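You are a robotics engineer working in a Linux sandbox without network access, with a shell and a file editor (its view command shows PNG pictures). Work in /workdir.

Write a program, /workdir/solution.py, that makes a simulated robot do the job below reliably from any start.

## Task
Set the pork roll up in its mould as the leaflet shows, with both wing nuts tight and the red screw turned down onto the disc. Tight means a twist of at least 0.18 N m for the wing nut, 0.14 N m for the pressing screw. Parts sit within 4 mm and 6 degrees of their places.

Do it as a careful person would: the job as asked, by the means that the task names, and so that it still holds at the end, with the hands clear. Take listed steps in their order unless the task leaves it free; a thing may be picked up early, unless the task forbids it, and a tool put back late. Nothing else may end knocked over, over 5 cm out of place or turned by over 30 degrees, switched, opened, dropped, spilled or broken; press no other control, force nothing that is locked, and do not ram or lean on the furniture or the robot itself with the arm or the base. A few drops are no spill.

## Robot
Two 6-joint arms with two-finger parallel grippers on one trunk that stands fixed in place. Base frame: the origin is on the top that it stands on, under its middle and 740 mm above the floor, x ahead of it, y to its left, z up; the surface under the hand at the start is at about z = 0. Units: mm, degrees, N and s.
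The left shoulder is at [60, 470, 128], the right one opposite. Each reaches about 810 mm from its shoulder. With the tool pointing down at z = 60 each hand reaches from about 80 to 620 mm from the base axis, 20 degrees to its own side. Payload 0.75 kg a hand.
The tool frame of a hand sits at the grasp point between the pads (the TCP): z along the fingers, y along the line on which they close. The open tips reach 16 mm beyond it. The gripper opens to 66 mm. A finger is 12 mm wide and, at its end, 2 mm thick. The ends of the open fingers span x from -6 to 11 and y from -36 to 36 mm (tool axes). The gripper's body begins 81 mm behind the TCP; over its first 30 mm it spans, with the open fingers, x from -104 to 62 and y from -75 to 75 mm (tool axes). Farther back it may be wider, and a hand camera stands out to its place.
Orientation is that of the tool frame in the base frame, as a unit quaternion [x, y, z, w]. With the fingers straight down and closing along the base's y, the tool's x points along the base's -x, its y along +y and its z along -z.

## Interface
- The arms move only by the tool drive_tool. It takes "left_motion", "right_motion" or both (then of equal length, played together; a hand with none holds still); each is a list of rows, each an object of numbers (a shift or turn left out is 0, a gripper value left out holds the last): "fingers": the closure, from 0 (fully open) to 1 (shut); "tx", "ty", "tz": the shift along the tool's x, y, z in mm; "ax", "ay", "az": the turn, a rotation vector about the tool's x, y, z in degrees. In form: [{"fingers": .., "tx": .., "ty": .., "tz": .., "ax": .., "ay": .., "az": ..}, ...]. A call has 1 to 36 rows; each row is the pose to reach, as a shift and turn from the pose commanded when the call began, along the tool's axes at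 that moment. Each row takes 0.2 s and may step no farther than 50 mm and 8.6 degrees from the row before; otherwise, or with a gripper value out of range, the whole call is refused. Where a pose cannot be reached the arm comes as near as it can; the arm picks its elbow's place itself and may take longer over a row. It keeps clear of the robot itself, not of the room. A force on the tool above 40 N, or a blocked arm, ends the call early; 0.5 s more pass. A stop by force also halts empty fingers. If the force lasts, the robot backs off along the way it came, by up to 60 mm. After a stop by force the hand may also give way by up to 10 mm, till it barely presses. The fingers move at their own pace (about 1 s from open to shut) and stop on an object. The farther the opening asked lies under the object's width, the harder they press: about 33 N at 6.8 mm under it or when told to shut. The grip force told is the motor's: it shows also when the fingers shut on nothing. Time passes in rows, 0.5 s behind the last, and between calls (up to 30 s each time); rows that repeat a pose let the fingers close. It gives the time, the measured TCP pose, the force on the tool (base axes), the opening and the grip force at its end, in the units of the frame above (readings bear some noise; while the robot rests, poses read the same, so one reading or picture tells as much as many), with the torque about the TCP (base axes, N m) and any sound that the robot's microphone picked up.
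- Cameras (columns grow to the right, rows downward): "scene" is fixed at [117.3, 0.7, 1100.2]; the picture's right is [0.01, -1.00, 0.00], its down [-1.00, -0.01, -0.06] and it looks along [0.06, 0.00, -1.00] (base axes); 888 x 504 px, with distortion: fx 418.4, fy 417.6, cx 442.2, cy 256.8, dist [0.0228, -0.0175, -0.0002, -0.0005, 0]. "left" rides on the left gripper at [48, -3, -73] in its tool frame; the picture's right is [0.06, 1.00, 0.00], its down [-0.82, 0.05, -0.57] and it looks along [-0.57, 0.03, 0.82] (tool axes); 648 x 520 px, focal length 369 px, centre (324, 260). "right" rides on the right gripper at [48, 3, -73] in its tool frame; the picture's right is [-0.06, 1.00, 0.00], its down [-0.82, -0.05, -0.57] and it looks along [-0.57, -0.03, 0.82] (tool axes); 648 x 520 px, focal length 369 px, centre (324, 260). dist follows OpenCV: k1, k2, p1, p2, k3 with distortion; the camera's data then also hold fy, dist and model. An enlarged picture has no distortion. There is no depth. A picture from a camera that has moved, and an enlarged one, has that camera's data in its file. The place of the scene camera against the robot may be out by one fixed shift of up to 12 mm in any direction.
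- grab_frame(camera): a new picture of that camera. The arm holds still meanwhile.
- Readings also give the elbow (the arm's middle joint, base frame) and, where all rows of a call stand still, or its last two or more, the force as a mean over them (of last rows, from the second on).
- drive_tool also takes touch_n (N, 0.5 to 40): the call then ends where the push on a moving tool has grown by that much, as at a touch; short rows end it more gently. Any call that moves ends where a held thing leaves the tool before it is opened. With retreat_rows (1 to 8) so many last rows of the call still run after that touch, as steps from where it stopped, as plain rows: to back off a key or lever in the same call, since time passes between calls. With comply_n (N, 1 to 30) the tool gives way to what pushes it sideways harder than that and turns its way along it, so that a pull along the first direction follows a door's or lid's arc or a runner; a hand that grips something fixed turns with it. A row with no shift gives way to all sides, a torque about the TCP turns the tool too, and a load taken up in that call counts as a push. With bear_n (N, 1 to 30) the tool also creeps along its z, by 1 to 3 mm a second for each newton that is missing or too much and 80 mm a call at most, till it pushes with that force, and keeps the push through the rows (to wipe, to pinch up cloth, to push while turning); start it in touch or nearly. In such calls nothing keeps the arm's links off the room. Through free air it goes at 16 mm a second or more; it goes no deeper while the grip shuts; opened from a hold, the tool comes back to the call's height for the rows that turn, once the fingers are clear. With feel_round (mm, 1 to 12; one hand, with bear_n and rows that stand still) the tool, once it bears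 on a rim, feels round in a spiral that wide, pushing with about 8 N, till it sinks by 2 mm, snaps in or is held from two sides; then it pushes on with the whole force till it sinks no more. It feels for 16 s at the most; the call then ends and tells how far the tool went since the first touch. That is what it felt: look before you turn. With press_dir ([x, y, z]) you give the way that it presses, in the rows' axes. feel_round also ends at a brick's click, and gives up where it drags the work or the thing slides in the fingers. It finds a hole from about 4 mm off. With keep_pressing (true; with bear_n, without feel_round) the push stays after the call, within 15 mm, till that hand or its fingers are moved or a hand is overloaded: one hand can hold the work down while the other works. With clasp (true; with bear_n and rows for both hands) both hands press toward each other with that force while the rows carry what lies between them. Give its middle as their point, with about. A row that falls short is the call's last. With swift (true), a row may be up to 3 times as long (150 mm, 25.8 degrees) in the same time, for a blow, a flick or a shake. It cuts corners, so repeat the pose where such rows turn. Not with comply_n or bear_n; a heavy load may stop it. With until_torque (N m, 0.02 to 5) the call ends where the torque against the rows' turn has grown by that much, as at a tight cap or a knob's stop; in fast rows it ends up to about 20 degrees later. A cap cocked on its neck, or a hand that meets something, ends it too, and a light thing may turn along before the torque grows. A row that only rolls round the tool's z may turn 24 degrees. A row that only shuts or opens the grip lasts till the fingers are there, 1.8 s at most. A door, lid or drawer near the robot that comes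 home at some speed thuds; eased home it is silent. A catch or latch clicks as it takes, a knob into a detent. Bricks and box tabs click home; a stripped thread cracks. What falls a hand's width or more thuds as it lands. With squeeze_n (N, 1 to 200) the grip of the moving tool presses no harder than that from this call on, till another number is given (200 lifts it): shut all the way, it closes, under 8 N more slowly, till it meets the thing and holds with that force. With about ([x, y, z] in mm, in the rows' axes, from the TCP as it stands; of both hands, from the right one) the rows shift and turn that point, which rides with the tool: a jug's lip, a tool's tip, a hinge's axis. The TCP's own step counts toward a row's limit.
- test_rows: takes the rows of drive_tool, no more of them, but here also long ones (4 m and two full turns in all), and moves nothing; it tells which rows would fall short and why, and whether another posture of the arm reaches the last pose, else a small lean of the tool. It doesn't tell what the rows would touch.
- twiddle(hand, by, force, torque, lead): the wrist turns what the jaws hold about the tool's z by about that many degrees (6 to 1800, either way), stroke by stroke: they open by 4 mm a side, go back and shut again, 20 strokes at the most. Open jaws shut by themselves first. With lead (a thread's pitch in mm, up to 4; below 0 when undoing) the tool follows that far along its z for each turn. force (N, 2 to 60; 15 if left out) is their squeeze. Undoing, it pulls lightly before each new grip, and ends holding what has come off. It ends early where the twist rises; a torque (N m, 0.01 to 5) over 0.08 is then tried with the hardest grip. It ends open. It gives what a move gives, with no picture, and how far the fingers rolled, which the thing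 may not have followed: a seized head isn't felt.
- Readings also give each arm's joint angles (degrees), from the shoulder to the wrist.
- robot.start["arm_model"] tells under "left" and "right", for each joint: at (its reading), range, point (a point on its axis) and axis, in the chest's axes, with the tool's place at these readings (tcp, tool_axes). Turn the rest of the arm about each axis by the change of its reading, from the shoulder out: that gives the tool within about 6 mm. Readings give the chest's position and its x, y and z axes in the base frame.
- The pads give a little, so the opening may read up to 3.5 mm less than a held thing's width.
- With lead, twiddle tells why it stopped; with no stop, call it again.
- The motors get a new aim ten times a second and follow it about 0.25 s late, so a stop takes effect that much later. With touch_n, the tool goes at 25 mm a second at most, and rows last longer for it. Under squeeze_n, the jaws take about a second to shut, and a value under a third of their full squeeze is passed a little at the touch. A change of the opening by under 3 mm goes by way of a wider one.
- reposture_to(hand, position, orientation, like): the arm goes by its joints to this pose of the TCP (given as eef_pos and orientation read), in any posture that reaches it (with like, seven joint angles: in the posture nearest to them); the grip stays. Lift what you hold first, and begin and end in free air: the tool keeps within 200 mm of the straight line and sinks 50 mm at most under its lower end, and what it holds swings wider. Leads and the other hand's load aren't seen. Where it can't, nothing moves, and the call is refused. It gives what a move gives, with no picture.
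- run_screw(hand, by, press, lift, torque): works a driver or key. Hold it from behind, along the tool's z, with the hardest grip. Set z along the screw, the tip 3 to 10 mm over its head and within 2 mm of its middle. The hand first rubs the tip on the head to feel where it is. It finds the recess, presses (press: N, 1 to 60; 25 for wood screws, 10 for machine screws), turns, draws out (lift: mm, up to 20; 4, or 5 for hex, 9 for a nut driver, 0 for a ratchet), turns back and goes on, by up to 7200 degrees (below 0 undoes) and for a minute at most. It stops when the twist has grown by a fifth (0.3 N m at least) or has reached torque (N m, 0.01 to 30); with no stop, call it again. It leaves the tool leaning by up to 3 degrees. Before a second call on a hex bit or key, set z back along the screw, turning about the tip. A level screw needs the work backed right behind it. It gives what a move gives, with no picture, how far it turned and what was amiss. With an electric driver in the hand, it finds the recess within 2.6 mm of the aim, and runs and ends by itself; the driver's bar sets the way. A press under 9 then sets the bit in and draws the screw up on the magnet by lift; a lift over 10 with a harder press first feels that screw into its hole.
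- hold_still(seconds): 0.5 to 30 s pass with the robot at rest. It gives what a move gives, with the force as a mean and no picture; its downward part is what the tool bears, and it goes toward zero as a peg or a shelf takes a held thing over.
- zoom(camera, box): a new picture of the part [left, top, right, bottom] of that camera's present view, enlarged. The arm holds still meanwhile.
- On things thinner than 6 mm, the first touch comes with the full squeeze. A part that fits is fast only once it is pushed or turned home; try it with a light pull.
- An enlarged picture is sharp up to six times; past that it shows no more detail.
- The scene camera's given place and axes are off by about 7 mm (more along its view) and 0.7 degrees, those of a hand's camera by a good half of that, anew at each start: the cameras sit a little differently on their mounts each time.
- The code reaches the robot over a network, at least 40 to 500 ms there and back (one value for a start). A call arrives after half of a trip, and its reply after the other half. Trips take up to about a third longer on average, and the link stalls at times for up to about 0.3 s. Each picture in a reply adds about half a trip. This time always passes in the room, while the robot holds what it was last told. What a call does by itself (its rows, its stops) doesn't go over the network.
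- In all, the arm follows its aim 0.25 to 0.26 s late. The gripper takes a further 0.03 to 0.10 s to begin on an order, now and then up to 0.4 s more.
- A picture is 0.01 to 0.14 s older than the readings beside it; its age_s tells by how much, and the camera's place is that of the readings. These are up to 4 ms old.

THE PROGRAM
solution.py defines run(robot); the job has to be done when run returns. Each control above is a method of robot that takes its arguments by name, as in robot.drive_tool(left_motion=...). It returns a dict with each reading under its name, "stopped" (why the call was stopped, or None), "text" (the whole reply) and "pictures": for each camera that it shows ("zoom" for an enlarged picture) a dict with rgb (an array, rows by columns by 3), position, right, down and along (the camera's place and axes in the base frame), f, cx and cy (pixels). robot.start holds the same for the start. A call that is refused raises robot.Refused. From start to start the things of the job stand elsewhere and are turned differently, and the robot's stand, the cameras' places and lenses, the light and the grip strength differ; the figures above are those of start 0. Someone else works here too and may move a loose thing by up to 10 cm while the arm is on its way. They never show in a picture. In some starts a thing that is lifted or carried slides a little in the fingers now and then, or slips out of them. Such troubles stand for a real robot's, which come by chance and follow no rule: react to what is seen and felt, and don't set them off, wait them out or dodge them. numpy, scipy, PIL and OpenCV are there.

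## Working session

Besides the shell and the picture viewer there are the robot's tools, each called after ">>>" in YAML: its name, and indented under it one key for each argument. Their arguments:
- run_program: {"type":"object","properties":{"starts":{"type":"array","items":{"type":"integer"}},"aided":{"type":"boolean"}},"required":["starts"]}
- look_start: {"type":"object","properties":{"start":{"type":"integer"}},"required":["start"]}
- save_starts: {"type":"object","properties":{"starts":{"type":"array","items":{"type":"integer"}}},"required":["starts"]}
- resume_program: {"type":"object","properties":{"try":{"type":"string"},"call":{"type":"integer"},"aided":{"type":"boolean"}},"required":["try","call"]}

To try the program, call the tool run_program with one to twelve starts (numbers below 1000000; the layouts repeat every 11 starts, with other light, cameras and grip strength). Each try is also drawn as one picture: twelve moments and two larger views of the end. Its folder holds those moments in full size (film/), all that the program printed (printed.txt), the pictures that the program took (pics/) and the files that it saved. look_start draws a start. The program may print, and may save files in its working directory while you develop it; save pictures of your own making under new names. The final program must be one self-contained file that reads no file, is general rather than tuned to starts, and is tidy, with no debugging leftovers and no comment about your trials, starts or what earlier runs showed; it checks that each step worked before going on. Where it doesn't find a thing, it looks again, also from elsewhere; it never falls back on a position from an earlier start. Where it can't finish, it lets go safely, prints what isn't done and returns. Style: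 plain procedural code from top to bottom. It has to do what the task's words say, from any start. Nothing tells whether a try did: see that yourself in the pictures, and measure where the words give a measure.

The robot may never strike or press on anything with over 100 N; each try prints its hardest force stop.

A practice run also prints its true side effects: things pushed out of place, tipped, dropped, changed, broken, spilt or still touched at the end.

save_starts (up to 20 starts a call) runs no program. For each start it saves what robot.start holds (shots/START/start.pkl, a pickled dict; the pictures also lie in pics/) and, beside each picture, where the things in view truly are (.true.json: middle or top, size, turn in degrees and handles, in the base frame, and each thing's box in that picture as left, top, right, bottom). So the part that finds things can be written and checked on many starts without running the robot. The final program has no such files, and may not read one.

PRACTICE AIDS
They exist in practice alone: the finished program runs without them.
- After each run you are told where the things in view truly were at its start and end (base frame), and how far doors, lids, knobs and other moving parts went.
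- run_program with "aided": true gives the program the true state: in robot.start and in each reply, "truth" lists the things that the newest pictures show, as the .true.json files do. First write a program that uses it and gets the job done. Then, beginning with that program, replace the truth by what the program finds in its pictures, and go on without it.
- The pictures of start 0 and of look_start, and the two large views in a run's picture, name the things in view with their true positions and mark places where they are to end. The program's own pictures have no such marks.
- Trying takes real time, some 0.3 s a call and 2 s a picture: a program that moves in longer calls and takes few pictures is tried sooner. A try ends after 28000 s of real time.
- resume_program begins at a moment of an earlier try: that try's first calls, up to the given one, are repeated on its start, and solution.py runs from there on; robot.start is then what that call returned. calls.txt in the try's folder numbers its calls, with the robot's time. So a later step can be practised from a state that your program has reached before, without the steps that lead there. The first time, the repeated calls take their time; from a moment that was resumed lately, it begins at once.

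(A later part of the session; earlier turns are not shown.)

```bash
cd /workdir; cat src/c_fit.py src/d_arm.py
```

```text
# ---------------------------------------------------------------- fitting shapes to pictures

def pixels(view, points):
    """Where points of the table frame lie in a view."""
    p = carried(inv(view.pose), points)
    return view.centre + view.f * p[:, :2] / np.maximum(p[:, 2:], 1)


def in_picture(view, spots, margin):
    return np.all((spots > margin) & (spots < np.array(view.image.shape[1::-1]) - margin), axis=1)


def blocked(points, eye, body, grow):
    """Which points a convex body, grown by so much, hides from the eye."""
    height = points @ body.planes[:, :3].T + body.planes[:, 3] - grow
    slope = (eye - points) @ body.planes[:, :3].T
    cross = -height / np.where(abs(slope) < 1e-9, 1e-9, slope)
    enter = np.where(slope < 0, cross, 0).max(axis=1, initial=0)
    leave = np.where(slope >= 0, cross, 1).min(axis=1, initial=1)
    return enter < leave


def outline(view, pose, body, spacing):
    """Points on a convex body's silhouette, anticlockwise, as rows of point, direction and tint."""
    spots = pixels(view, carried(pose, body.corners))
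    order = cv2.convexHull(spots.astype(np.float32), clockwise=True, returnPoints=False).ravel()
    order = np.r_[order, order[0]]
    corners, run = body.corners[order], np.r_[0, np.cumsum(norm(np.diff(spots[order], axis=0), axis=1))]
    at = np.arange(1, run[-1], max(spacing, run[-1] / 300))
    i = np.searchsorted(run, at) - 1
    way = corners[i + 1] - corners[i]
    points = corners[i] + way * ((at - run[i]) / (run[i + 1] - run[i]))[:, None]
    return np.c_[points, way / norm(way, axis=1)[:, None], np.tile(body.tint or (0, 0, 0), (len(at), 1))]


def visible_edges(view, form, pose, screens):
    """The shape's edge points that the view can show, as rows of point, direction and tint."""
    eye = (inv(pose) @ view.pose)[:3, 3]
    groups = [(form.edges, None)] + [(outline(view, pose, b, 6), b) for b in form.solids if b.outline]
    rows = []
    for edge, owner in groups:
        points, seen = edge[:, :3], np.ones(len(edge), bool)
        for body in form.solids:
            if body is not owner:
                alike = owner and owner.tint and owner.tint == body.tint
                seen &= ~blocked(points + 2 * (points - eye) if alike else points, eye, body, -0.2)
        rows.append(edge[seen])
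    rows = np.vstack(rows)
    rows = rows[in_picture(view, pixels(view, carried(pose, rows[:, :3])), 3)]
    for body, place in [*screens, *view.screens]:
        rows = rows[~blocked(carried(inv(place) @ pose, rows[:, :3]), (inv(place) @ view.pose)[:3, 3], body, 0.5)]
    return rows


def edge_pixels(view, pose, rows):
    """The pixels of edge points and the edges' outward normals there."""
    spots = pixels(view, carried(pose, rows[:, :3]))
    along = pixels(view, carried(pose, rows[:, :3] + 0.1 * rows[:, 3:6])) - spots
    return spots, along[:, ::-1] * (-1, 1) / (norm(along, axis=1)[:, None] + 1e-9)


def contrast(view, spots, normals, tints, offsets):
    """How sharply the picture changes at these offsets along each normal."""
    grid = spots[:, None] + offsets[:, None] * normals[:, None] - 0.5
    along = normals[:, None, ::-1] * (1, -1)
    colours = sum(cv2.remap(view.image, (grid + k * along).astype(np.float32), None, cv2.INTER_LINEAR,
                            borderMode=cv2.BORDER_REPLICATE) for k in (-1, 0, 1)) / 3
    change = colours[:, :-2] - colours[:, 2:]
    return np.where(tints.any(axis=1)[:, None], 2 * np.einsum("ijk,ik->ij", change, tints), norm(change, axis=2))


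def nearest_edges(view, spots, normals, tints, reach):
    """For each pixel, the offset of the likeliest edge along its normal, and whether there is one."""
    offsets = np.arange(-reach - 1.5, reach + 1.6, 0.5)
    strength, offsets = contrast(view, spots, normals, tints, offsets), offsets[2:-2]
    left, middle, right = strength[:, :-2], strength[:, 1:-1], strength[:, 2:]
    peak = (middle >= left) & (middle > right) & (middle > 5)
    score = np.sqrt(middle * peak) * np.exp(-0.5 * (offsets / reach) ** 2)
    best = np.arange(len(spots)), score.argmax(axis=1)
    fine = 0.25 * (left[best] - right[best]) / np.minimum(left[best] - 2 * middle[best] + right[best], -1e-6)
    return offsets[best[1]] + np.clip(fine, -0.5, 0.5), peak[best]


def best_shift(view, form, pose, screens, reach):
    """The shift in the picture, within reach pixels, that lays the shape's edges on the picture's."""
    rows = visible_edges(view, form, pose, screens)
    if len(rows) < 10:
        return np.zeros(2)
    spots, normals = edge_pixels(view, pose, rows)
    stride = max(1, reach / 20)
    smooth = cv2.GaussianBlur(view.image, (0, 0), stride)
    slope_x, slope_y = (cv2.Sobel(smooth, cv2.CV_32F, *d) * stride / 8 for d in ((1, 0), (0, 1)))
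    shifts = np.stack(np.meshgrid(*[np.arange(-reach, reach + 0.1, stride)] * 2), axis=-1).reshape(-1, 2)
    grid = (spots + shifts[:, None] - 0.5).astype(np.float32)
    change = -(cv2.remap(slope_x, grid, None, cv2.INTER_NEAREST) * normals[:, :1]
               + cv2.remap(slope_y, grid, None, cv2.INTER_NEAREST) * normals[:, 1:])
    strength = np.where(rows[:, 6:].any(axis=1), 2 * (change * rows[:, 6:]).sum(axis=2), norm(change, axis=2))
    return shifts[np.clip(strength, 0, 20).sum(axis=1).argmax()]


def fit(views, form, pose, doubt, screens=(), reaches=(10, 7, 5, 3, 2), pivot=np.eye(4)):
    """Moves a shape till its edges lie on those in the views.

    doubt tells how far the given pose may be out, as shifts and turns about the pivot in the shape's
    frame. The result holds the pose, the share of edge points that were found, and its information.
    """
    six, prior = np.zeros(6), np.diag(1 / np.square(doubt, dtype=float))
    moved = lambda change: pose @ pivot @ from_six(change) @ inv(pivot)
    information, share, count = prior, 0, 0
    for reach in reaches:
        targets, count = [], 0
        for view in views:
            rows = visible_edges(view, form, moved(six), screens)
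            if len(rows):
                spots, normals = edge_pixels(view, moved(six), rows)
                offsets, found = nearest_edges(view, spots, normals, rows[:, 6:], reach)
                targets.append((view, rows[found, :3], (spots + offsets[:, None] * normals)[found], normals[found]))
                count += len(rows)
        if count < 10:
            return SimpleNamespace(pose=pose, share=0, count=count, information=prior)

        def misses(change):
            place = moved(change)
            return np.concatenate([((pixels(v, carried(place, p)) - q) * n).sum(axis=1) for v, p, q, n in targets])

        for scale in (1, 0.5, 0.3, 0.3):
            miss = misses(six)
            slopes = np.array([(misses(six + 0.01 * e) - miss) / 0.01 for e in np.eye(6)]).T
            weights = 1 / (1 + (miss / (scale * reach)) ** 2) ** 2 / max(1, reach / 2) ** 2
            information = slopes.T @ (slopes * weights[:, None]) + prior
            six = six - np.linalg.solve(information, slopes.T @ (weights * miss) + prior @ six)
        share = np.sum(abs(misses(six)) < 1.2) / count
    return SimpleNamespace(pose=moved(six), share=share, count=count, information=information)


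# ---------------------------------------------------------------- the arms' geometry

UPPER_ARM, FOREARM, WRIST, TIP = np.array([60, 0, 300]), 300, 200, 16.3
JOINT_LOW, JOINT_HIGH = np.array([-172, -100, 28, -172, 12, -171]), np.array([172, 66, 172, 172, 122, 171])


def shoulder(hand):
    return np.array([60, 470 * SIDE[hand], 128])


def links(hand, joints):
    """The poses of elbow, wrist and tool for six joint angles."""
    turn = -SIDE[hand]
    elbow = shift(*shoulder(hand)) @ spin("z", turn * joints[0]) @ spin("y", joints[1]) @ shift(*UPPER_ARM)
    wrist = elbow @ spin("y", joints[2]) @ shift(z=FOREARM) @ spin("z", turn * joints[3])
    return elbow, wrist, wrist @ spin("y", joints[4]) @ spin("z", turn * joints[5]) @ shift(z=WRIST)


def joints_for(hand, tool):
    """The joint angles for a tool pose, with the elbow up. Beyond reach the arm is stretched."""
    turn, upper = -SIDE[hand], norm(UPPER_ARM)
    wrist = tool[:3, 3] - WRIST * tool[:3, 2] - shoulder(hand)
    span, crook = norm(wrist), np.degrees(np.arctan2(UPPER_ARM[0], UPPER_ARM[2]))
    corner = lambda a, b, c: np.degrees(np.arccos(np.clip((a * a + b * b - c * c) / (2 * a * b), -1, 1)))
    lift = np.degrees(np.arccos(wrist[2] / span)) - corner(upper, span, FOREARM) - crook
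    bend = 180 - corner(upper, FOREARM, span) + crook
    rest = inv(spin("z", heading(wrist)) @ spin("y", lift + bend)) @ tool
    return np.array([turn * heading(wrist), lift, bend, turn * heading(rest[:3, 2]), tilt(rest),
                     turn * heading(rest[2, :3] * (-1, 1, 1))])


def joints_to_read(job, hand, tool):
    """The joint readings at which the tool truly has this pose."""
    error = job.error[hand]
    return joints_for(hand, inv(from_six(error[6:12])) @ tool) - error[:6]


def correction(hand, joints, error):
    """What turns a pose that the motors tell into the true one, for joint offsets and a misplaced stand."""
    return from_six(error[6:12]) @ links(hand, joints + error[:6])[2] @ inv(links(hand, joints)[2])


def in_reach(joints):
    return bool(np.all((joints > JOINT_LOW) & (joints < JOINT_HIGH)))


def read_joints(job, hand):
    return np.delete(job.reading[hand + "_joint angles"], 2)


def read_tool(job, hand):
    return frame(job.reading[hand + "_eef_pos"], Rotation.from_quat(job.reading[hand + "_orientation"]).as_matrix())


def tool_pose(job, hand):
    return correction(hand, read_joints(job, hand), job.error[hand]) @ read_tool(job, hand)


def opening(job, hand):
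    return job.reading[hand + "_opening"]


# ---------------------------------------------------------------- clearance

BODY_BALLS = np.array([(x, y, -94, 14) for x in (-12, 12) for y in np.linspace(-63, 63, 7)]
                      + [(50, 0, -76, 15), (-80, -9, -119, 31), (-80, 9, -119, 31), (-42, 0, -122, 18)]
                      + [(0, 0, z, 42) for z in (-135, -170, -205)])
FIXTURES = [(solid(turned([(r, 0), (r, top)], sides=12)), shift(x, y)) for x, y, r, top in (
    (0, 0, 58, 45), (0, 0, 32, 700), (60, 470, 100, 20), (60, 470, 58, 150), (60, -470, 100, 20), (60, -470, 58, 150))]


def arm_balls(job, hand, joints, gap, loaded=True):
    """Balls (x, y, z, radius) that fill the gripper, the forearm and what the hand holds."""
    error = job.error[hand]
    elbow, wrist, tool = (from_six(error[6:12]) @ link for link in links(hand, joints + error[:6]))
    fingers = [(3.4 - 0.08 * d + k * (3.5 + 0.12 * d), side * (gap / 2 + 1 + 0.27 * d), TIP - d, 1.5 + 0.17 * d)
               for d in (3, 10, 20, 33, 50, 68) for k in (-1, 0, 1) for side in (1, -1)]
    balls = np.vstack([fingers, BODY_BALLS])
    balls[:, :3] = carried(tool, balls[:, :3])
    forearm = np.c_[np.linspace(wrist[:3, 3], elbow[:3, 3], 7), np.full(7, 36)]
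    if not (loaded and job.held[hand]):
        return np.vstack([balls, forearm])
    load = filling(job.held[hand].kind)
    return np.vstack([balls, forearm, np.c_[carried(tool @ job.held[hand].in_hand, load[:, :3]), load[:, 3]]])


def filling(kind):
    """Balls that roughly fill a part, in its own frame."""
    ring = lambda radius, heights, ball: [(*p, ball) for p in turned([(radius - ball, z) for z in heights], sides=12)]
    return np.array({"tube": ring(29.5, np.linspace(5, 105, 8), 6), "roll": ring(25, np.linspace(6, 94, 7), 6),
                     "disc": ring(26, [3], 3), "nut": [(-13, 0, 16, 8), (13, 0, 16, 8), (0, 0, 8, 9)],
                     "crossbar": [(x, y, 5, 6) for x in np.linspace(-67, 67, 13) for y in (-9, 9)],
                     "screw": [(0, 0, z, 6) for z in range(6, 60, 10)] + [(x, 0, 64, 8) for x in (-22, -11, 11, 22)]}[kind])


def bodies(job, without=()):
    """The bodies of all things whose places are known, each with its place."""
    return [(body, thing.pose) for thing in job.things if thing.pose is not None and not any(thing is t for t in without)
            for body in (TUBE_WALL if thing.kind == "tube" else SHAPES[thing.kind].solids)]


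def clearance(job, hand, postures, gap, without=(), alone=False):
    """The least room that the arm has in these postures; alone, its load, the table and the other arm are left out."""
    balls = np.vstack([arm_balls(job, hand, joints, gap, not alone) for joints in postures])
    room = 40
    if not alone:
        other = arm_balls(job, OTHER[hand], read_joints(job, OTHER[hand]), 66)
        room = min(room, (balls[:, 2] - balls[:, 3]).min(),
                   (norm(balls[:, None, :3] - other[:, :3], axis=2) - balls[:, 3:] - other[:, 3]).min() - 15)
    for body, place in FIXTURES + bodies(job, [*without, job.held[hand]]):
        near = (balls[:, :3] - place[:3, 3]) @ place[:3, :3]
        close = np.maximum(body.low - near, near - body.high).max(axis=1) - balls[:, 3] < room
        if close.any():
            room = min(room, ((near[close] @ body.planes[:, :3].T + body.planes[:, 3]).max(axis=1) - balls[close, 3]).min())
    return room


# ---------------------------------------------------------------- moving

class Trouble(Exception):
    """A step did not work."""


def call(job, control, **arguments):
    try:
        reply = getattr(job.robot, control)(**arguments)
    except job.robot.Refused as refusal:
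        raise Trouble(f"the robot refused a call: {refusal}") from refusal
    if "left_eef_pos" in reply:
        job.reading = reply
    return reply


def drive(job, hand, aims, fingers=None, **options):
    """Sends poses, as the motors tell them, as rows. Gives the reason if the call stopped early."""
    rows = [dict(zip(("tx", "ty", "tz", "ax", "ay", "az"), to_six(inv(job.aim[hand]) @ aim).round(3).tolist())) for aim in aims]
    for row, gap in zip(rows, fingers or ()):
        row["fingers"] = float(np.clip(1 - gap / 66, 0, 1))
    stopped = call(job, "drive_tool", **{hand + "_motion": rows}, **options)["stopped"]
    lost = stopped or "bear_n" in options or "comply_n" in options
    job.aim[hand] = read_tool(job, hand) if lost else aims[-1]
    return stopped


def set_fingers(job, hand, gap, **options):
    drive(job, hand, [job.aim[hand]] * 2, [gap] * 2, **options)


def between(hand, postures, stride, turn=7):
    """Postures along a way through the given ones, so close that each step is a row."""
    steps = [postures[0]]
    for start, end in zip(postures, postures[1:]):
        probes = [links(hand, q)[2] for q in np.linspace(start, end, 9)]
        moves = np.array([to_six(inv(a) @ b) for a, b in zip(probes, probes[1:])])
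        count = 8 * max(norm(moves[:, :3], axis=1).max() / stride, norm(moves[:, 3:], axis=1).max() / turn)
        steps += list(np.linspace(start, end, int(count) + 2)[1:])
    return steps


def follow(job, hand, postures, **options):
    aims = [links(hand, joints)[2] for joints in postures]
    for first in range(0, len(aims), 35):
        rows = aims[first:first + 35]
        stopped = drive(job, hand, rows + rows[-1:], **options)
        if stopped:
            return stopped
        if norm(read_tool(job, hand)[:3, 3] - rows[-1][:3, 3]) > 45:
            job.aim[hand] = read_tool(job, hand)
            return "the arm fell short"
    return None


def straight(job, hand, start, end, stride):
    """The postures along a straight line between two tool poses."""
    way = to_six(inv(start) @ end)
    count = int(max(norm(way[:3]) / stride, norm(way[3:]) / 6)) + 1
    return [joints_to_read(job, hand, start @ from_six(way * k / count)) for k in range(1, count + 1)]


def aimed_pose(job, hand):
    return correction(hand, read_joints(job, hand), job.error[hand]) @ job.aim[hand]


SCATTER = np.array([(8, 0, 0, 0, 0, 0), (0, 14, 0, 0, -14, 0), (0, 0, 24, 0, -24, 0), (0, 0, 0, 0, 6, 0), (0, 0, 0, 0, 0, 35)])


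def shortest_way(lengths, is_free):
    """The stations on the shortest way from the first to the second whose legs are all free, or None."""
    for _ in range(1500):
        before, way = dijkstra(lengths, indices=1, return_predecessors=True)[1], [0]
        while way[-1] > 1 or len(way) == 1:
            way.append(before[way[-1]])
        if way[-1] < 0:
            return None
        barred = next((leg for leg in zip(way, way[1:]) if not is_free(*sorted(leg))), None)
        if barred is None:
            return way
        lengths[barred], lengths[barred[::-1]] = 0, 0
    return None


def plan_way(job, hand, goal):
    """The postures along a short and rather high way to a pose that keeps clear of everything."""
    start, gap, dice = aimed_pose(job, hand), opening(job, hand), np.random.default_rng(0)
    first, last = joints_for(hand, job.aim[hand]), joints_to_read(job, hand, goal)
    point = lambda joints: links(hand, joints + job.error[hand][:6])[2][:3, 3]
    ends = [(point(joints), clearance(job, hand, [joints], gap)) for joints in (first, last)]
    for margin, count in ((18, 60), (18, 250), (12, 400), (6, 400)):
        def is_clear(joints):
            needed = min(margin, *(room + norm(point(joints) - end) * margin / 90 - 3 for end, room in ends))
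            return clearance(job, hand, [joints], gap) > needed

        @cache
        def is_free(i, j):
            return all(is_clear(joints) for joints in dice.permutation(between(hand, [stations[i], stations[j]], 15)[1:-1]))

        stations = [joints_to_read(job, hand, shift(z=rise) @ end) for end in (start, goal) for rise in (30, 60, 100, 140, 180)]
        stations += list(first + dice.uniform(-0.1, 1.1, (count, 1)).clip(0, 1) * (last - first) + dice.normal(size=(count, 5)) @ SCATTER)
        stations = [first, last] + [q for q in stations if in_reach(q) and (abs(point(q)) < (470, 520, 330)).all() and is_clear(q)]
        points = np.array([(*point(q), 2 * q[5]) for q in stations])
        lows = np.maximum(0, 1 - points[:, 2] / 220)
        lengths = norm(points[:, None] - points, axis=2)
        way = shortest_way(lengths * (1 + 3 * (lows[:, None] + lows)) + 10, is_free)
        if way:
            log("way", hand, margin, count, len(way), is_free.cache_info().misses)
            return between(hand, [stations[i] for i in way], 25 if job.held[hand] else 40)
    raise Trouble(f"the {hand} hand has no clear way")


def travel(job, hand, goal):
    way = plan_way(job, hand, goal)
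    stopped = follow(job, hand, way[1:])
    if stopped:
        raise Trouble(f"the {hand} hand was stopped on its way: {stopped}")
    sense = np.tanh((way[-1] - way[max(-3, -len(way))]) / 0.5)
    job.sag[hand] = joints_for(hand, job.aim[hand]) - joints_for(hand, read_tool(job, hand)) - 0.7 * sense * play(way[-1])


def play(joints):
    """How far each joint trails its command, by friction."""
    return np.array([0.08, 0.5 + joints[1] / 140, 0.33, 0.2, 0.24, 0.08])


def lead_along(job, hand, postures, touching=False, **options):
    """Moves through postures, leading each joint by its play. Gives the reason if it stopped early.

    In free air it also learns by how much each joint sags under its command.
    """
    now = joints_for(hand, read_tool(job, hand))
    way = np.array(postures) + now - joints_to_read(job, hand, tool_pose(job, hand))
    lead, width = joints_for(hand, job.aim[hand]) - now, play(now)
    sag = job.sag[hand] if touching else np.clip(job.sag[hand], lead - width, lead + width)
    senses = np.tanh((np.diff([now, *way], axis=0) * len(way) / 0.08) ** 3)
    for row, sense in zip(way, senses):
        lead = (1 - abs(sense)) * np.clip(lead, sag - width, sag + width) + abs(sense) * sag + sense * width
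        row += lead
    stopped = follow(job, hand, between(hand, [joints_for(hand, job.aim[hand]), *way], 45, 8.3)[1:], **options)
    if not (touching or stopped):
        lead = joints_for(hand, job.aim[hand]) - joints_for(hand, read_tool(job, hand))
        job.sag[hand] = np.where(abs(senses[-1]) > 0.9, lead - senses[-1] * width, sag)
    return stopped


def glide(job, hand, goal, stride=4, touching=False):
    """Moves the tool straight and slowly to a pose."""
    stopped = lead_along(job, hand, straight(job, hand, tool_pose(job, hand), goal, stride), touching)
    if stopped:
        raise Trouble(f"the {hand} hand was stopped: {stopped}")


def settle(job, hand, goal, within=0.7, point=(0, 0, TIP), tries=8):
    """Nudges the tool till a point of it rests at its goal. Gives what is left sideways."""
    for attempt in range(tries + 1):
        tool = tool_pose(job, hand)
        off, turn = carried(goal, point) - carried(tool, point), norm(to_six(inv(tool) @ goal)[3:])
        if attempt == tries or (norm(off[:2]) < within * (1 + attempt / 8) and abs(off[2]) < 1.5 and turn < 1):
            return norm(off[:2])
        glide(job, hand, shift(z=-off[2] * (abs(off[2]) < 1.2)) @ goal, 2.5)
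```

```bash
cd /workdir; cat src/e_look.py src/e_mfind.py
```

```text
# ---------------------------------------------------------------- looking

def told_pose(picture):
    axes = Rotation.from_matrix(np.c_[picture["right"], picture["down"], picture["along"]]).as_matrix()
    return frame(picture["position"], axes)


def make_view(job, camera, picture):
    """A picture with its camera's true pose. A hand's camera is placed by the same readings as its tool."""
    view = SimpleNamespace(camera=camera, pose=job.scene_error @ told_pose(picture), f=picture["f"], screens=[],
                           centre=np.array([picture["cx"], picture["cy"]]),
                           image=cv2.GaussianBlur(picture["rgb"].astype(np.float32), (0, 0), 0.8))
    if camera in HANDS:
        view.joints, view.told = read_joints(job, camera), read_tool(job, camera) @ job.mount[camera]
        place_view(job, view, opening(job, camera))
    return view


def place_view(job, view, gap):
    error = job.error[view.camera]
    told = correction(view.camera, view.joints, error) @ view.told
    view.tool, view.pose = told @ inv(job.mount[view.camera]), told @ from_six(error[12:])
    view.screens = finger_screens(gap, view.tool)


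def look(job, camera, points=None, margin=25, most=3):
    """A new view from a camera, enlarged up to so many times round the points if any are given."""
    if points is None:
        return make_view(job, camera, call(job, "grab_frame", camera=camera)["pictures"][camera])
    whole = make_view(job, camera, job.robot.start["pictures"][camera])
    size = np.array(whole.image.shape[1::-1])
    spots = np.clip(pixels(whole, points), 0, size)
    half = size / 2 * np.clip(((np.ptp(spots, axis=0) + 2 * margin) / size).max(), 1 / most, 0.99)
    middle = np.clip((spots.min(axis=0) + spots.max(axis=0)) / 2, half, size - half)
    window = [int(round(v)) for v in (*(middle - half), *(middle + half))]
    return make_view(job, camera, call(job, "zoom", camera=camera, box=window)["pictures"]["zoom"])


def corners_of(thing, pose=None):
    return carried(thing.pose if pose is None else pose, np.vstack([b.corners for b in SHAPES[thing.kind].solids]))


def slid_onto_edges(view, form, pose, point, screens, reach):
    """The pose slid on its level till the shape's edges best meet the picture's; a point of it shifts by at most reach pixels."""
    spot, eye = carried(pose, point), view.pose[:3, 3]
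    pixel = pixels(view, [spot])[0] + best_shift(view, form, pose, screens, reach)
    ray = view.pose[:3, :3] @ np.r_[(pixel - view.centre) / view.f, 1]
    return shift(*(eye + ray * (spot[2] - eye[2]) / ray[2] - spot)) @ pose


def turned_like(kind, pose, like):
    """The pose of a symmetric thing, turned about its axis to lie as much as it can like another."""
    angle = heading((inv(pose) @ like)[:3, 0])
    return pose @ spin("z", angle if kind in ROUND else 180 * round(angle / 180))


def share_of(result):
    return result.share


# ---------------------------------------------------------------- calibrating the arms on the mould's base

ERROR_DOUBT = np.array([1.5, 1, 1, 4, 2, 4] + [15, 15, 8] + [0.7] * 3 + [6] * 3 + [0.5] * 3)
SIGHTING_FLOOR = np.diag(np.square([0.25] * 3 + [0.05] * 3))
SIGHTING_POSES = ((130, 0, 250, 0, 0), (120, -55, 245, 0, 0), (250, -40, 230, -12, 10), (320, 0, 235, -20, 0),
                  (240, 35, 230, -10, -10), (120, 55, 245, 0, 0), (95, 105, 235, 0, 0), (70, 0, 235, 18, 0),
                  (95, -105, 235, 0, 0), (170, -20, 215, -25, -12), (190, 20, 280, 5, 12))


def solve_errors(job, hand):
    """Fits the joints' offsets, the stand's place and the camera's mount to all sightings so far."""
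    def misses(error):
        mount, parts = from_six(error[12:]), [error / ERROR_DOUBT]
        for s in job.sightings[hand]:
            camera = correction(hand, s.joints, error) @ s.told @ mount
            parts.append(s.weight @ to_six(inv(job.base.pose) @ camera @ s.base))
        parts += [to_six(inv(seen) @ job.mount[hand] @ mount) / 0.4 for seen in job.mounts_seen[hand]]
        return np.concatenate(parts)

    job.error[hand] = least_squares(misses, job.error[hand], loss="soft_l1", f_scale=2, x_scale=ERROR_DOUBT).x


def sight_base(job, view, reach):
    """Measures where the base lies in a hand's view, and keeps that for the calibration."""
    hand, form = view.camera, SHAPES["base"]
    place_view(job, view, 66)
    by = best_shift(view, form, job.base.pose, [], reach)
    pose = view.pose @ from_six([0, 0, 0, *np.degrees(by[::-1] * (-1, 1) / view.f), 0]) @ inv(view.pose) @ job.base.pose
    result = fit([view], form, pose, [reach / 2] * 3 + [reach / 8] * 3, bodies(job, [job.base]) if reach < 10 else [],
                 [r for r in (14, 10, 8, 6, 4, 3, 2) if r <= reach])
    note(job, "sight", job.base, view, result, [])
    if result.share > 0.6 and result.count > 120:
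        weight = np.linalg.cholesky(inv(inv(result.information) + SIGHTING_FLOOR)).T
        job.sightings[hand].append(SimpleNamespace(joints=view.joints, told=view.told, weight=weight, base=inv(view.pose) @ result.pose))


def sight_fingers(job, view):
    """Measures how the camera sits on its gripper, from the open fingers in its view."""
    bare = SimpleNamespace(**{**vars(view), "screens": []})
    form = finger_edges(66)
    tries = [slid_onto_edges(bare, form, view.tool @ shift(z=depth), (3, 0, TIP), [], 40) for depth in (-8, -4, 0, 4, 8)]
    result = max((fit([bare], form, pose, [8] * 3 + [0.5] * 3) for pose in tries), key=share_of)
    log("fingers %.2f" % result.share)
    if result.share > 0.8:
        job.mounts_seen[view.camera].append(inv(result.pose) @ view.pose)


def sighting_poses(job, hand):
    """The tool poses round the base from which a hand can look at it."""
    for distance, bearing, height, lean, roll in SIGHTING_POSES:
        centre = job.base.pose[:3, 3]
        toward = heading(shoulder(hand) - centre) + bearing
        position = carried(shift(*centre) @ spin("z", toward), (distance, 0, height))
        goal = downward(position, toward + 180, lean) @ spin("x", roll)
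        joints = joints_to_read(job, hand, goal)
        if in_reach(joints) and clearance(job, hand, [joints], 66) > 22:
            yield goal


def calibrate(job, hand):
    """Looks at the base from all round, so that the hand's true pose follows from its readings."""
    job.sightings[hand], job.mounts_seen[hand], job.error[hand], views = [], [], np.zeros(18), []
    for goal in sighting_poses(job, hand):
        travel(job, hand, goal)
        known = len(job.sightings[hand])
        views.append(look(job, hand, corners_of(job.base) if known > 1 and job.mounts_seen[hand] else None))
        if known < 2 or not job.mounts_seen[hand]:
            sight_fingers(job, views[-1])
        sight_base(job, views[-1], (100, 50, 25)[min(known, 2)])
        solve_errors(job, hand)
    for _ in range(2):
        job.sightings[hand] = []
        for view in views:
            sight_base(job, view, 6)
        solve_errors(job, hand)
    if len(job.sightings[hand]) < 4 or not job.mounts_seen[hand]:
        raise Trouble(f"the {hand} camera does not make out the base or its fingers")


def anchor_to_robot(job, hand):
    """Shifts the table's frame, which came from the scene camera, so that a calibrated arm stands at its place in it."""
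    back = shift(*-job.error[hand][6:8])
    job.scene_error = back @ job.scene_error
    job.error[hand][6:8] = 0
    for thing in job.things:
        thing.pose = None if thing.pose is None else back @ thing.pose


def park(job, hand):
    goal = downward((370, 470 * SIDE[hand], 255))
    if norm(tool_pose(job, hand)[:3, 3] - goal[:3, 3]) > 50:
        travel(job, hand, goal)


# ---------------------------------------------------------------- finding things on the table

TABLE_LOW, TABLE_HIGH = np.array([-20, -600]), np.array([540, 600])
FOOTPRINTS = {  # material, the height of the outline, its half sizes, whether it is round
    "base": ("metal", 13, 85, 55, False), "crossbar": ("metal", 10, 72, 14, False), "disc": ("metal", 4.5, 26, 26, True),
    "tube": ("rim", 110, 29, 29, True), "roll": ("green", 97, 25, 25, True), "nut": ("brass", 14, 19, 5, False),
    "screw": ("red", 66, 29, 8, False)}


def ramp(values, low, high):
    return np.clip((values - low) / (high - low), 0, 1)


def likeness(view, material):
    """How much each pixel of a view looks like the material, judged against the blue of the table."""
    logs = np.log(view.image + 6)
    blue = logs[..., 2] - logs[..., 0]
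    logs -= np.median(logs[blue >= np.percentile(blue, 65)], axis=0)
    warm, red, bright = logs[..., 0] - logs[..., 2], logs[..., 0] - logs[..., 1], logs[..., 1]
    return {"metal": ramp(warm, 0.12, 0.3) * ramp(warm, 1, 0.75) * ramp(bright, -0.6, -0.2) * ramp(red, -0.05, 0.1),
            "brass": ramp(warm, 0.55, 0.85) * ramp(warm - 1.9 * red, 0.05, 0.25) * ramp(red, 0, 0.12),
            "green": ramp(warm, 0.25, 0.5) * ramp(red, 0.15, 0), "red": ramp(red, 0.75, 1), "rim": logs[..., 0]}[material]


def level_map(view, material, height, low, high, screens):
    """The likeness to a material on a level, a millimetre a pixel. What is hidden counts as doubtful."""
    grid = np.mgrid[low[0]:high[0], low[1]:high[1]].transpose(1, 2, 0)
    spots = pixels(view, np.c_[grid.reshape(-1, 2), np.full(grid.size // 2, height)]).reshape(grid.shape).astype(np.float32) - 0.5
    free = np.ones(view.image.shape[:2], np.uint8)
    for body, place in [*screens, *view.screens]:
        hull = cv2.convexHull(pixels(view, carried(place, body.corners)).astype(np.int32))
        cv2.polylines(cv2.fillConvexPoly(free, hull, 0), [hull], True, 0, 7)
    values = cv2.remap(likeness(view, material).astype(np.float32), spots, None, cv2.INTER_LINEAR, borderMode=cv2.BORDER_REPLICATE)
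    if material == "rim":
        values = ramp(cv2.morphologyEx(values, cv2.MORPH_TOPHAT, np.ones((5, 5))), 0.03, 0.2)
    return np.where(cv2.remap(free, spots, None, cv2.INTER_NEAREST), values, 0.3).astype(np.float32)


def template(kind, yaw):
    """Weights that favour the thing's footprint and count against a band round it."""
    material, _, half_x, half_y, is_round = FOOTPRINTS[kind]
    reach = int(np.hypot(half_x, half_y)) + 10
    u, v = np.mgrid[-reach:reach + 1, -reach:reach + 1]
    x, y = np.tensordot(spin("z", -yaw)[:2, :2], [u, v], 1)
    out = np.hypot(x, y) - half_x if is_round else np.maximum(abs(x) - half_x, abs(y) - half_y)
    if material == "rim":
        out = 2 * abs(out) - 2.4
    if kind == "nut":
        out = np.minimum(out + 2, np.hypot(x, y) - 9)
    inside, band = (out <= 0) & (out > -25), (out > 1.5) & (out < 10)
    return (inside / inside.sum() - band / band.sum()).astype(np.float32)


def candidates(view, kind, low, high, screens, count=3):
    """The likeliest places of a standing thing within a patch of the table, as (score, pose)."""
    material, height, _, _, is_round = FOOTPRINTS[kind]
    foot = SCREW_FOOT * (kind == "screw")
    values, yaws = level_map(view, material, height + foot, low, high, screens), [0] if is_round else np.arange(-90, 90, 7.5)
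    scores = np.array([cv2.filter2D(values, -1, template(kind, yaw), borderType=cv2.BORDER_CONSTANT) for yaw in yaws])
    best, found = scores.max(axis=0), []
    for _ in range(count):
        i, j = np.unravel_index(best.argmax(), best.shape)
        if best[i, j] > 0.4:
            found.append((best[i, j], shift(low[0] + i, low[1] + j, foot) @ spin("z", yaws[scores[:, i, j].argmax()])))
        best[max(0, i - 25):i + 26, max(0, j - 25):j + 26] = 0
    return found


def fit_standing(view, kind, pose, screens):
    """Fits a thing that stands on the table to a view."""
    lax = 1 if view.camera in HANDS else 3
    return fit([view], SHAPES[kind], pose, [6, 6, 0.3 * lax, 0.05, 0.05, 0.01 if kind in ROUND else 8], screens, (9, 6, 4, 3, 2))


def spot(job, view, thing, low=TABLE_LOW, high=TABLE_HIGH):
    """The best match for a thing within a patch of the table that a view shows, as (merit, fit), or None."""
    low, high = np.maximum(low, TABLE_LOW).astype(int), np.minimum(high, TABLE_HIGH).astype(int)
    twins = [t.pose[:2, 3] for t in job.things if t.kind == thing.kind and t is not thing and t.pose is not None]
    matches, screens = [], bodies(job, [t for t in job.things if not t.fitted])
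    for score, pose in candidates(view, thing.kind, low, high, screens):
        result = fit_standing(view, thing.kind, pose, screens)
        if result.share > 0.45 and score + result.share > 1.15 and all(norm(twin - result.pose[:2, 3]) > 15 for twin in twins):
            matches.append((score + result.share, result))
    return max(matches, key=lambda match: match[0], default=None)


def set_place(job, thing, pose):
    """Notes where a thing stands. The screw stands in its block."""
    thing.pose = pose
    if thing.kind == "screw":
        job.block.pose = shift(*pose[:2, 3])


def survey(job, things):
    """Looks for the things from the scene camera. Gives those that it does not show."""
    patches = [(np.array([TABLE_LOW[0], y - 250]), np.array([TABLE_HIGH[0], y + 250])) for y in (-350, 0, 350)]
    views = [look(job, "scene", np.array(box(230, 200, 0, 60)) + (250, (low[1] + high[1]) / 2, 0), 5, 6) for low, high in patches]
    missing = []
    for thing in things:
        matches = [match for view, patch in zip(views, patches) if (match := spot(job, view, thing, *patch))]
        if matches:
            set_place(job, thing, max(matches, key=lambda match: match[0])[1].pose)
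        else:
            missing.append(thing)
    return missing


def search(job, thing):
    """Looks for a thing all over the table, from the scene camera and then from the hands."""
    for hand in HANDS:
        park(job, hand)
    if not survey(job, [thing]):
        return
    for hand in HANDS:
        for x, y, yaw in ((250, 300, -45), (300, 150, -60), (330, 400, 0), (200, 200, -110), (300, 470, 60), (300, 300, -150)):
            goal = downward((x, y * SIDE[hand], 270), yaw * SIDE[hand], 12)
            if in_reach(joints_to_read(job, hand, goal)):
                travel(job, hand, goal)
                match = spot(job, look(job, hand), thing)
                if match:
                    return set_place(job, thing, match[1].pose)
        park(job, hand)
    raise Trouble(f"the {thing.kind} is nowhere to be seen standing on the table")
```

```bash
cd /workdir; cat src/f_handle.py src/f_mould.py src/g_take.py
```

```text
# ---------------------------------------------------------------- choosing grips

def grip_of(height, top, width, gap, pad, leans):
    """How a part is gripped: the fingertips' height and its own over its foot, its width between the fingers,
    the opening for coming and going, the place along the tool's x that meets its axis, and the leans allowed."""
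    return SimpleNamespace(height=height, top=top, width=width, gap=gap, pad=pad, leans=leans)


LEANS = (0, -8, 8, -15, 15, -22, -30)
GRIPS = {"tube": grip_of(90, 110, 59, 66, 3.4, LEANS), "roll": grip_of(87, 100, 50, 66, 3.4, LEANS),
         "disc": grip_of(13, 27, 18, 32, 3.4, LEANS), "crossbar": grip_of(3, 10, 28, 50, 3.4, LEANS),
         "nut": grip_of(2.5, 24, 18, 48, 0.3, (0,)), "screw": grip_of(57, 72, 14.5, 40, 0, (0, -12, -20, -27, -34))}
PITCH = {"nut": 1.25, "screw": 3}
SEATS = {  # what a part is centred on, the height at which it is let go, how far above that it enters, its height at rest
    "tube": ("base", 15, 7, 15), "roll": ("tube", 42, 83, 15), "disc": ("tube", 115, 10, 115),
    "crossbar": ("base", 147, 19, 147), "nut": ("base", 165, 1, 157), "screw": ("crossbar", 156, 1, 141.7)}
ANY_WAY, TWO_WAYS = range(0, 360, 15), (0, 180)


def seat_for(job, thing):
    """A part's place on the mould as that now stands."""
    carrier, height, mouth, rest = SEATS[thing.kind]
    centre = next(t.pose for t in job.things if t.kind == carrier)[:2, 3]
    pose = shift(*centre, height) @ spin("z", heading(job.base.pose[:, 0])) @ shift(thing.post)
    return SimpleNamespace(pose=pose, mouth=mouth, rest=rest, on_mould=True, threaded=thing.kind in PITCH)


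def table_seat(thing, pose):
    """A place on the table; the screw's is in its block."""
    mouth, rest = (28, SCREW_FOOT) if thing.kind == "screw" else (0, 0)
    return SimpleNamespace(pose=upright(pose, rest), mouth=mouth, rest=rest, on_mould=False, threaded=False)


def grip_pose(kind, lean=0):
    """The tool's pose in the frame of a part that it holds. The corners of leaning fingers stay off the table."""
    height = max(GRIPS[kind].height, 2.5 + 6 * abs(np.sin(np.radians(lean))))
    return downward((0, 0, height), 0, lean) @ shift(-GRIPS[kind].pad, 0, -TIP)


def strain(job, hand, thing, poses):
    """How awkward these tool poses are for an arm at work on a thing: near its joints' ends or near other things."""
    postures = np.array([joints_to_read(job, hand, pose) for pose in poses])
    if not in_reach(postures):
        return np.inf
    room = clearance(job, hand, postures, GRIPS[thing.kind].gap, [thing], alone=True)
    near_ends = np.maximum(0, 15 - np.minimum(postures - JOINT_LOW, JOINT_HIGH - postures))[:, :5].max()
    return np.inf if room < 2 else max(0, 15 - room) ** 2 / 10 + near_ends + abs(postures[:, 3:]).max(axis=0) @ (0.05, 0, 0.01)


def sweep(job, hand, pose, grip):
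    """How far a hand with this grip can turn a part clockwise from its pose."""
    for angle in range(0, 340, 5):
        if not in_reach(joints_to_read(job, hand, pose @ spin("z", -angle - 8) @ grip)):
            break
    return angle


def best_pick(job, hand, thing, pose, grip):
    """The way round in which a hand best takes a part that stands at a pose, as (cost, pose turned that way)."""
    over = GRIPS[thing.kind].top - GRIPS[thing.kind].height
    poses = [pose @ spin("z", turn) for turn in (ANY_WAY if thing.kind in ROUND else TWO_WAYS)]
    return min(((strain(job, hand, thing, [shift(z=rise) @ p @ grip for rise in (0, over + 35)]), p) for p in poses), key=cost)


def best_put(job, hand, thing, seat, grip):
    """The way round in which a hand best puts a part on its seat, as (cost, pose turned that way)."""
    options = []
    for turn in TWO_WAYS if thing.kind == "crossbar" else ANY_WAY:
        pose = seat.pose @ spin("z", turn)
        awkward = strain(job, hand, thing, [shift(z=rise) @ pose @ grip for rise in (0, seat.mouth + 14)])
        if seat.threaded and awkward < np.inf:
            angle = sweep(job, hand, pose, grip)
            awkward += np.inf if angle < 60 else 5000 / angle
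        options.append((awkward, pose))
    return min(options, key=cost)


def cost(option):
    return option[0]


def best_grip(job, thing, pose, seat, hands=HANDS):
    """The hand and grip that best bring a part from a pose to a seat, as (cost, hand, grip, pose turned for it)."""
    best = np.inf, None, None, None
    for hand in hands:
        for lean in GRIPS[thing.kind].leans if seat.on_mould else LEANS:
            grip = grip_pose(thing.kind, lean)
            if abs(lean) / 4 < best[0]:
                taking, turned_pose = best_pick(job, hand, thing, pose, grip)
                if taking < best[0]:
                    best = min(best, (abs(lean) / 4 + taking + best_put(job, hand, thing, seat, grip)[0], hand, grip, turned_pose), key=cost)
    return best


def free_spot(job, thing, seat):
    """A free seat on the table from which one hand can bring a part home once the other has set it there."""
    others = np.vstack([carried(place, body.corners)[:, :2] for body, place in FIXTURES + bodies(job, [thing])])
    places = [np.array([x, y]) for x in range(110, 421, 30) for y in range(-270, 271, 30)]
    places = [p for p in places if norm(others - p, axis=1).min() > FOOTPRINTS[thing.kind][2] + 45
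              and (abs(carried(inv(job.base.pose), [*p, 0])[:2]) > (130, 100)).any()]
    options = []
    for place in sorted(places, key=lambda p: sum(norm(p - shoulder(hand)[:2]) ** 4 for hand in HANDS))[:25]:
        stop = table_seat(thing, shift(*place) @ spin("z", 90))
        onward = best_grip(job, thing, stop.pose, seat)
        if onward[0] < np.inf:
            options.append((onward[0] + best_grip(job, thing, thing.pose, stop, [OTHER[onward[1]]])[0], stop, OTHER[onward[1]]))
        if sum(option[0] < np.inf for option in options) == 4:
            break
    if not options or min(options, key=cost)[0] == np.inf:
        raise Trouble(f"no hand can bring the {thing.kind} to its place")
    return min(options, key=cost)[1:]


# ---------------------------------------------------------------- keeping track of the mould

MOULD_TOP = (0, 0, 150)


def mould_shape(job):
    """The base and the parts on it as one shape, in the base's frame."""
    solids, edges = [], []
    for thing in job.things:
        if thing.fitted:
            form, place = SHAPES[thing.kind], inv(job.base.pose) @ thing.pose
            solids += [solid(carried(place, body.corners), body.tint, body.outline) for body in form.solids]
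            edges.append(np.c_[carried(place, form.edges[:, :3]), form.edges[:, 3:6] @ place[:3, :3].T, form.edges[:, 6:]])
    return SimpleNamespace(solids=solids, edges=np.vstack(edges))


def move_mould(job, pose, point):
    """Notes that the mould stands upright with a point of it where this pose of the base puts it."""
    turn = spin("z", heading(pose[:, 0]))
    move = shift(*(carried(pose, point) - carried(turn, point))[:2]) @ turn @ inv(job.base.pose)
    log("mould moved", carried(move @ job.base.pose, point) - carried(job.base.pose, point), "%.2f" % heading(move[:, 0]))
    for thing in job.things:
        if thing.fitted:
            thing.pose = move @ thing.pose


def find_mould(job, view):
    """Measures where the mould stands, in a view of all of it. Tells whether the view shows it."""
    form, before = mould_shape(job), job.base.pose
    near = before[:2, 3].astype(int)
    starts = [before] + [turned_like("base", pose, before) for _, pose in candidates(view, "base", near - 220, near + 220, [])]
    rough = max((fit([view], form, pose, [6, 6, 1, 0.2, 0.2, 5]) for pose in starts), key=share_of)
    note(job, "mould", job.base, view, rough, [], form=form)
    if rough.share < 0.5 or rough.count < 100:
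        return False
    move_mould(job, rough.pose, MOULD_TOP)
    fine = fit([view], SHAPES["base"], job.base.pose, [1, 1, 1, 0.2, 0.2, 1], bodies(job, [job.base]), (4, 3, 2))
    note(job, "fine", job.base, view, fine, bodies(job, [job.base]))
    move_mould(job, fine.pose, MOULD_TOP)
    return True


def follow_mould(job, view, thing, seat):
    """Measures where a seat lies under the part that the viewing hand holds over it. Tells whether the mould is there."""
    point = carried(inv(job.base.pose) @ seat.pose, (0, 0, seat.mouth))
    screens = [(body, view.tool @ thing.in_hand) for body in SHAPES[thing.kind].solids]
    result = fit([view], mould_shape(job), job.base.pose, [1.5, 1.5, 1, 0.3, 0.3, 0.7], screens, (8, 5, 3, 2), shift(*point))
    note(job, "hover", job.base, view, result, screens, job.base.pose @ shift(*point), shift(*point), mould_shape(job))
    if result.share > 0.5 and result.count > 20:
        move_mould(job, result.pose, point)
    return result.share > 0.5 or result.count <= 20


def sits(job, view, thing):
    """Measures a part on the mould. Tells whether the view shows it at rest in its place."""
    seat, screens = seat_for(job, thing), bodies(job, [thing])
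    doubt = [1.5, 1.5, 0.7, 0.5, 0.5, 0.01 if thing.kind in ROUND else 4]
    result = fit([view], SHAPES[thing.kind], upright(thing.pose, seat.rest), doubt, screens, (5, 4, 3, 2))
    note(job, "sits", thing, view, result, screens, upright(seat.pose, seat.rest))
    if result.share < 0.3 or norm(result.pose[:3, 3] - upright(seat.pose, seat.rest)[:3, 3]) > 4 or tilt(result.pose) > 6:
        return False
    top = result.pose @ shift(z=GRIPS[thing.kind].top)
    thing.pose = upright(top, seat.rest)
    return True


def inspect(job, hand, things):
    """Finds the mould from one place after another, till these parts have been seen in their places. Tells whether they were."""
    park(job, OTHER[hand])
    set_fingers(job, hand, 66)
    for goal in islice(sighting_poses(job, hand), 4):
        travel(job, hand, goal)
        view = look(job, hand)
        if find_mould(job, view):
            things = [thing for thing in things if not sits(job, view, thing)]
            if not things:
                return True
    return False


# ---------------------------------------------------------------- taking

def measure(job, hand, thing):
    """Measures from a hand's camera where a part stands. Gives how far off it was, or None if it is not in view."""
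    view, screens, before = look(job, hand), bodies(job, [t for t in job.things if not t.fitted]), thing.pose
    results = [fit_standing(view, thing.kind, before, screens)]
    if results[0].share < 0.85:
        match = spot(job, view, thing, before[:2, 3] - 140, before[:2, 3] + 140)
        results += [match[1]] if match else []
    result = max(results, key=share_of)
    note(job, "measure", thing, view, result, screens)
    if result.share < 0.5:
        return None
    set_place(job, thing, turned_like(thing.kind, result.pose, before))
    return norm(corners_of(thing) - corners_of(thing, before), axis=1).max()


def holds(job, hand, kind):
    return -4.5 < opening(job, hand) - GRIPS[kind].width < 2


def holder(job, thing):
    return next((hand for hand in HANDS if job.held[hand] is thing), None)


def held_pose(job, hand):
    return tool_pose(job, hand) @ job.held[hand].in_hand


SLIDES = [(x, 0, z, 0, pitch, 0) for x, z, pitch in (
    (0, 4, 0), (0, 8, 0), (4, 0, 0), (-4, 0, 0), (4, 4, 0), (-4, 4, 0), (0, 1, 6), (0, 1, -6), (0, 4, 12), (0, 4, -12))]


def measure_in_hand(job, hand):
    """Measures anew how the held part sits in the fingers, and notes if it has slid too far to be fitted. Gives the view."""
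    thing = job.held[hand]
    if not holds(job, hand, thing.kind):
        raise Trouble(f"the {thing.kind} is not in the fingers")
    view, form = look(job, hand), SHAPES[thing.kind]
    pose, pivot = view.tool @ thing.in_hand, inv(thing.in_hand) @ shift(3, 0, TIP - 3)
    doubt = [1.5, 1, 1.5, 0.5, 1.5, {"nut": 10, "screw": 1, "crossbar": 1}.get(thing.kind, 0.01)]
    kept = fit([view], form, pose, [0.01] * 6, [], (2,))
    result = fit([view], form, pose, doubt, [], (7, 5, 3, 2), pivot)
    if result.share < 0.8:
        starts = [pose @ pivot @ from_six(slide) @ inv(pivot) for slide in SLIDES]
        slid = max((fit([view], form, start, doubt, [], (7, 5, 3, 2), pivot) for start in starts), key=share_of)
        log("slides %.2f -> %.2f" % (result.share, slid.share))
        result = slid if slid.share > result.share + 0.08 else result
    note(job, f"in hand (kept {kept.share:.2f})", thing, view, result, [], pose @ pivot, pivot)
    if result.share > max(0.55, kept.share + 0.05):
        thing.in_hand = inv(view.tool) @ result.pose
    thing.askew = result.share < 0.35 or thing.kind == "nut" and tilt(grip_pose("nut") @ thing.in_hand) > 10
    return view


def take(job, hand, thing, grip):
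    """Grips a part that stands on the table and lifts it. Tells whether it still stood where it was thought to."""
    how = GRIPS[thing.kind]
    over = how.top - how.height
    park(job, OTHER[hand])
    set_fingers(job, hand, how.gap)
    travel(job, hand, shift(z=over + 35) @ thing.pose @ grip)
    off = measure(job, hand, thing)
    if off is None:
        search(job, thing)
    if off is None or off > 15:
        return False
    settle(job, hand, shift(z=over + 6) @ thing.pose @ grip, 1.5)
    off = measure(job, hand, thing)
    if off is None or off > 5:
        return False
    settle(job, hand, shift(z=over + 3) @ thing.pose @ grip, 1)
    settle(job, hand, thing.pose @ grip, 1.2, tries=3)
    set_fingers(job, hand, 0)
    state(job, hand, thing.pose @ grip, "shut")
    x, _, z = (inv(tool_pose(job, hand)) @ thing.pose)[:3, 3]
    thing.in_hand, job.held[hand] = frame((x, 0, z), grip[:3, :3].T), thing
    measure_in_hand(job, hand)
    glide(job, hand, shift(z=50 if thing.kind == "screw" else 25) @ tool_pose(job, hand), 6)
    measure_in_hand(job, hand)
    return True


# ---------------------------------------------------------------- putting

FEELS = ((0, 0), (0, 0), (1.2, 0), (-1.2, 0), (0, 1.2), (0, -1.2))


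def lower(job, hand, pose, mouth):
    """Lowers the held part through the mouth above its seat. Tells whether it went in."""
    in_hand = job.held[hand].in_hand
    left = settle(job, hand, shift(z=mouth + 3) @ pose @ inv(in_hand), 0.6, in_hand[:3, 3])
    state(job, hand, shift(z=mouth + 3) @ pose @ inv(in_hand), f"settled {left:.1f}")
    for depth in sorted({max(0, mouth - 8), 0}, reverse=True):
        glide(job, hand, shift(z=depth - 3) @ pose @ inv(in_hand), 2 if depth >= mouth - 8 else 5, touching=True)
        state(job, hand, shift(z=depth) @ pose @ inv(in_hand), "lowered")
        if held_pose(job, hand)[2, 3] > pose[2, 3] + depth + 3.5:
            return False
    return True


def is_fast(job, hand):
    """Tries with a light pull whether the held part has taken its thread."""
    rest = tool_pose(job, hand)
    for pull in (4, 6, 8):
        lead_along(job, hand, straight(job, hand, tool_pose(job, hand), shift(z=pull) @ rest, 4), touching=True)
        risen = tool_pose(job, hand)[2, 3] - rest[2, 3]
        state(job, hand, rest, f"pulled {pull}")
        if risen < pull - 2 and job.reading[hand + "_wrist_force"][2] < -10:
            break
        if risen > 3.5:
            return False
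    lead_along(job, hand, straight(job, hand, tool_pose(job, hand), rest, 4), touching=True)
    return True


def start_thread(job, hand, pose):
    """Turns the held part clockwise as far as the arm can, pressing it onto its thread. Tells whether it is fast then."""
    thing = job.held[hand]
    angle = sweep(job, hand, pose, inv(thing.in_hand))
    poses = [shift(z=-3 - PITCH[thing.kind] * a / 360) @ pose @ spin("z", -a) for a in np.linspace(0, angle, angle // 8 + 2)[1:]]
    lead_along(job, hand, [joints_to_read(job, hand, p @ inv(thing.in_hand)) for p in poses], touching=True)
    state(job, hand, None, f"turned {angle} {held_pose(job, hand)[:3, 3] - pose[:3, 3]}")
    return holds(job, hand, thing.kind) and is_fast(job, hand)


def release(job, hand, seat):
    """Lets go of the held part on its seat and draws the fingers up clear of it."""
    thing, how, pose = job.held[hand], GRIPS[job.held[hand].kind], held_pose(job, hand)
    set_fingers(job, hand, how.gap)
    thing.pose = upright(pose, pose[2, 3] if seat.threaded else seat.rest)
    thing.fitted, job.held[hand] = seat.on_mould, None
    settle(job, hand, shift(z=how.top - how.height + 25) @ tool_pose(job, hand), 10, tries=2)


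def put(job, hand, seat, wary=False):
    """Sets the held part on its seat, a threaded one started on its thread. If wary, it stops where it does not see the mould."""
    thing = job.held[hand]
    park(job, OTHER[hand])
    for feel in FEELS:
        awkward, pose = best_put(job, hand, thing, seat, inv(thing.in_hand))
        if awkward == np.inf:
            raise Trouble(f"the {hand} hand cannot reach the place of the {thing.kind}")
        travel(job, hand, shift(z=seat.mouth + 14) @ pose @ inv(thing.in_hand))
        view = measure_in_hand(job, hand)
        if seat.on_mould:
            if thing.askew:
                raise Trouble(f"the {thing.kind} sits askew in the fingers")
            if not follow_mould(job, view, thing, seat) and wary:
                raise Trouble("the mould is not where it was")
            seat = seat_for(job, thing)
        turn = heading((inv(seat.pose) @ held_pose(job, hand))[:, 0])
        pose = seat.pose @ spin("z", 180 * round(turn / 180) if thing.kind == "crossbar" and seat.on_mould else turn)
        if lower(job, hand, shift(*feel) @ pose, seat.mouth) and (not seat.threaded or start_thread(job, hand, pose)):
            return release(job, hand, seat)
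        rise = pose[2, 3] + seat.mouth + 12 - held_pose(job, hand)[2, 3]
        glide(job, hand, shift(z=rise) @ tool_pose(job, hand), touching=True)
    raise Trouble(f"the {thing.kind} does not go into its place")


def bring(job, thing, wary):
    """Brings a part to its place on the mould, by way of a free spot if no one hand reaches both. Gives the hand that did."""
    for _ in range(8):
        hand, seat = holder(job, thing), seat_for(job, thing)
        stop = table_seat(thing, thing.pose)
        if not hand:
            awkward, hand, grip, pose = best_grip(job, thing, thing.pose, seat)
            if awkward == np.inf:
                stop, hand = free_spot(job, thing, seat)
                awkward, hand, grip, pose = best_grip(job, thing, thing.pose, stop, [hand])
            log("plan", thing.kind, hand, round(awkward), "lean", round(180 - tilt(grip)), stop.pose[:2, 3])
            thing.pose = pose
            if not take(job, hand, thing, grip):
                continue
        if not thing.askew and best_put(job, hand, thing, seat, inv(thing.in_hand))[0] < np.inf:
            put(job, hand, seat, wary)
            return hand
        put(job, hand, stop)
    raise Trouble(f"the {thing.kind} could not be picked up")
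```

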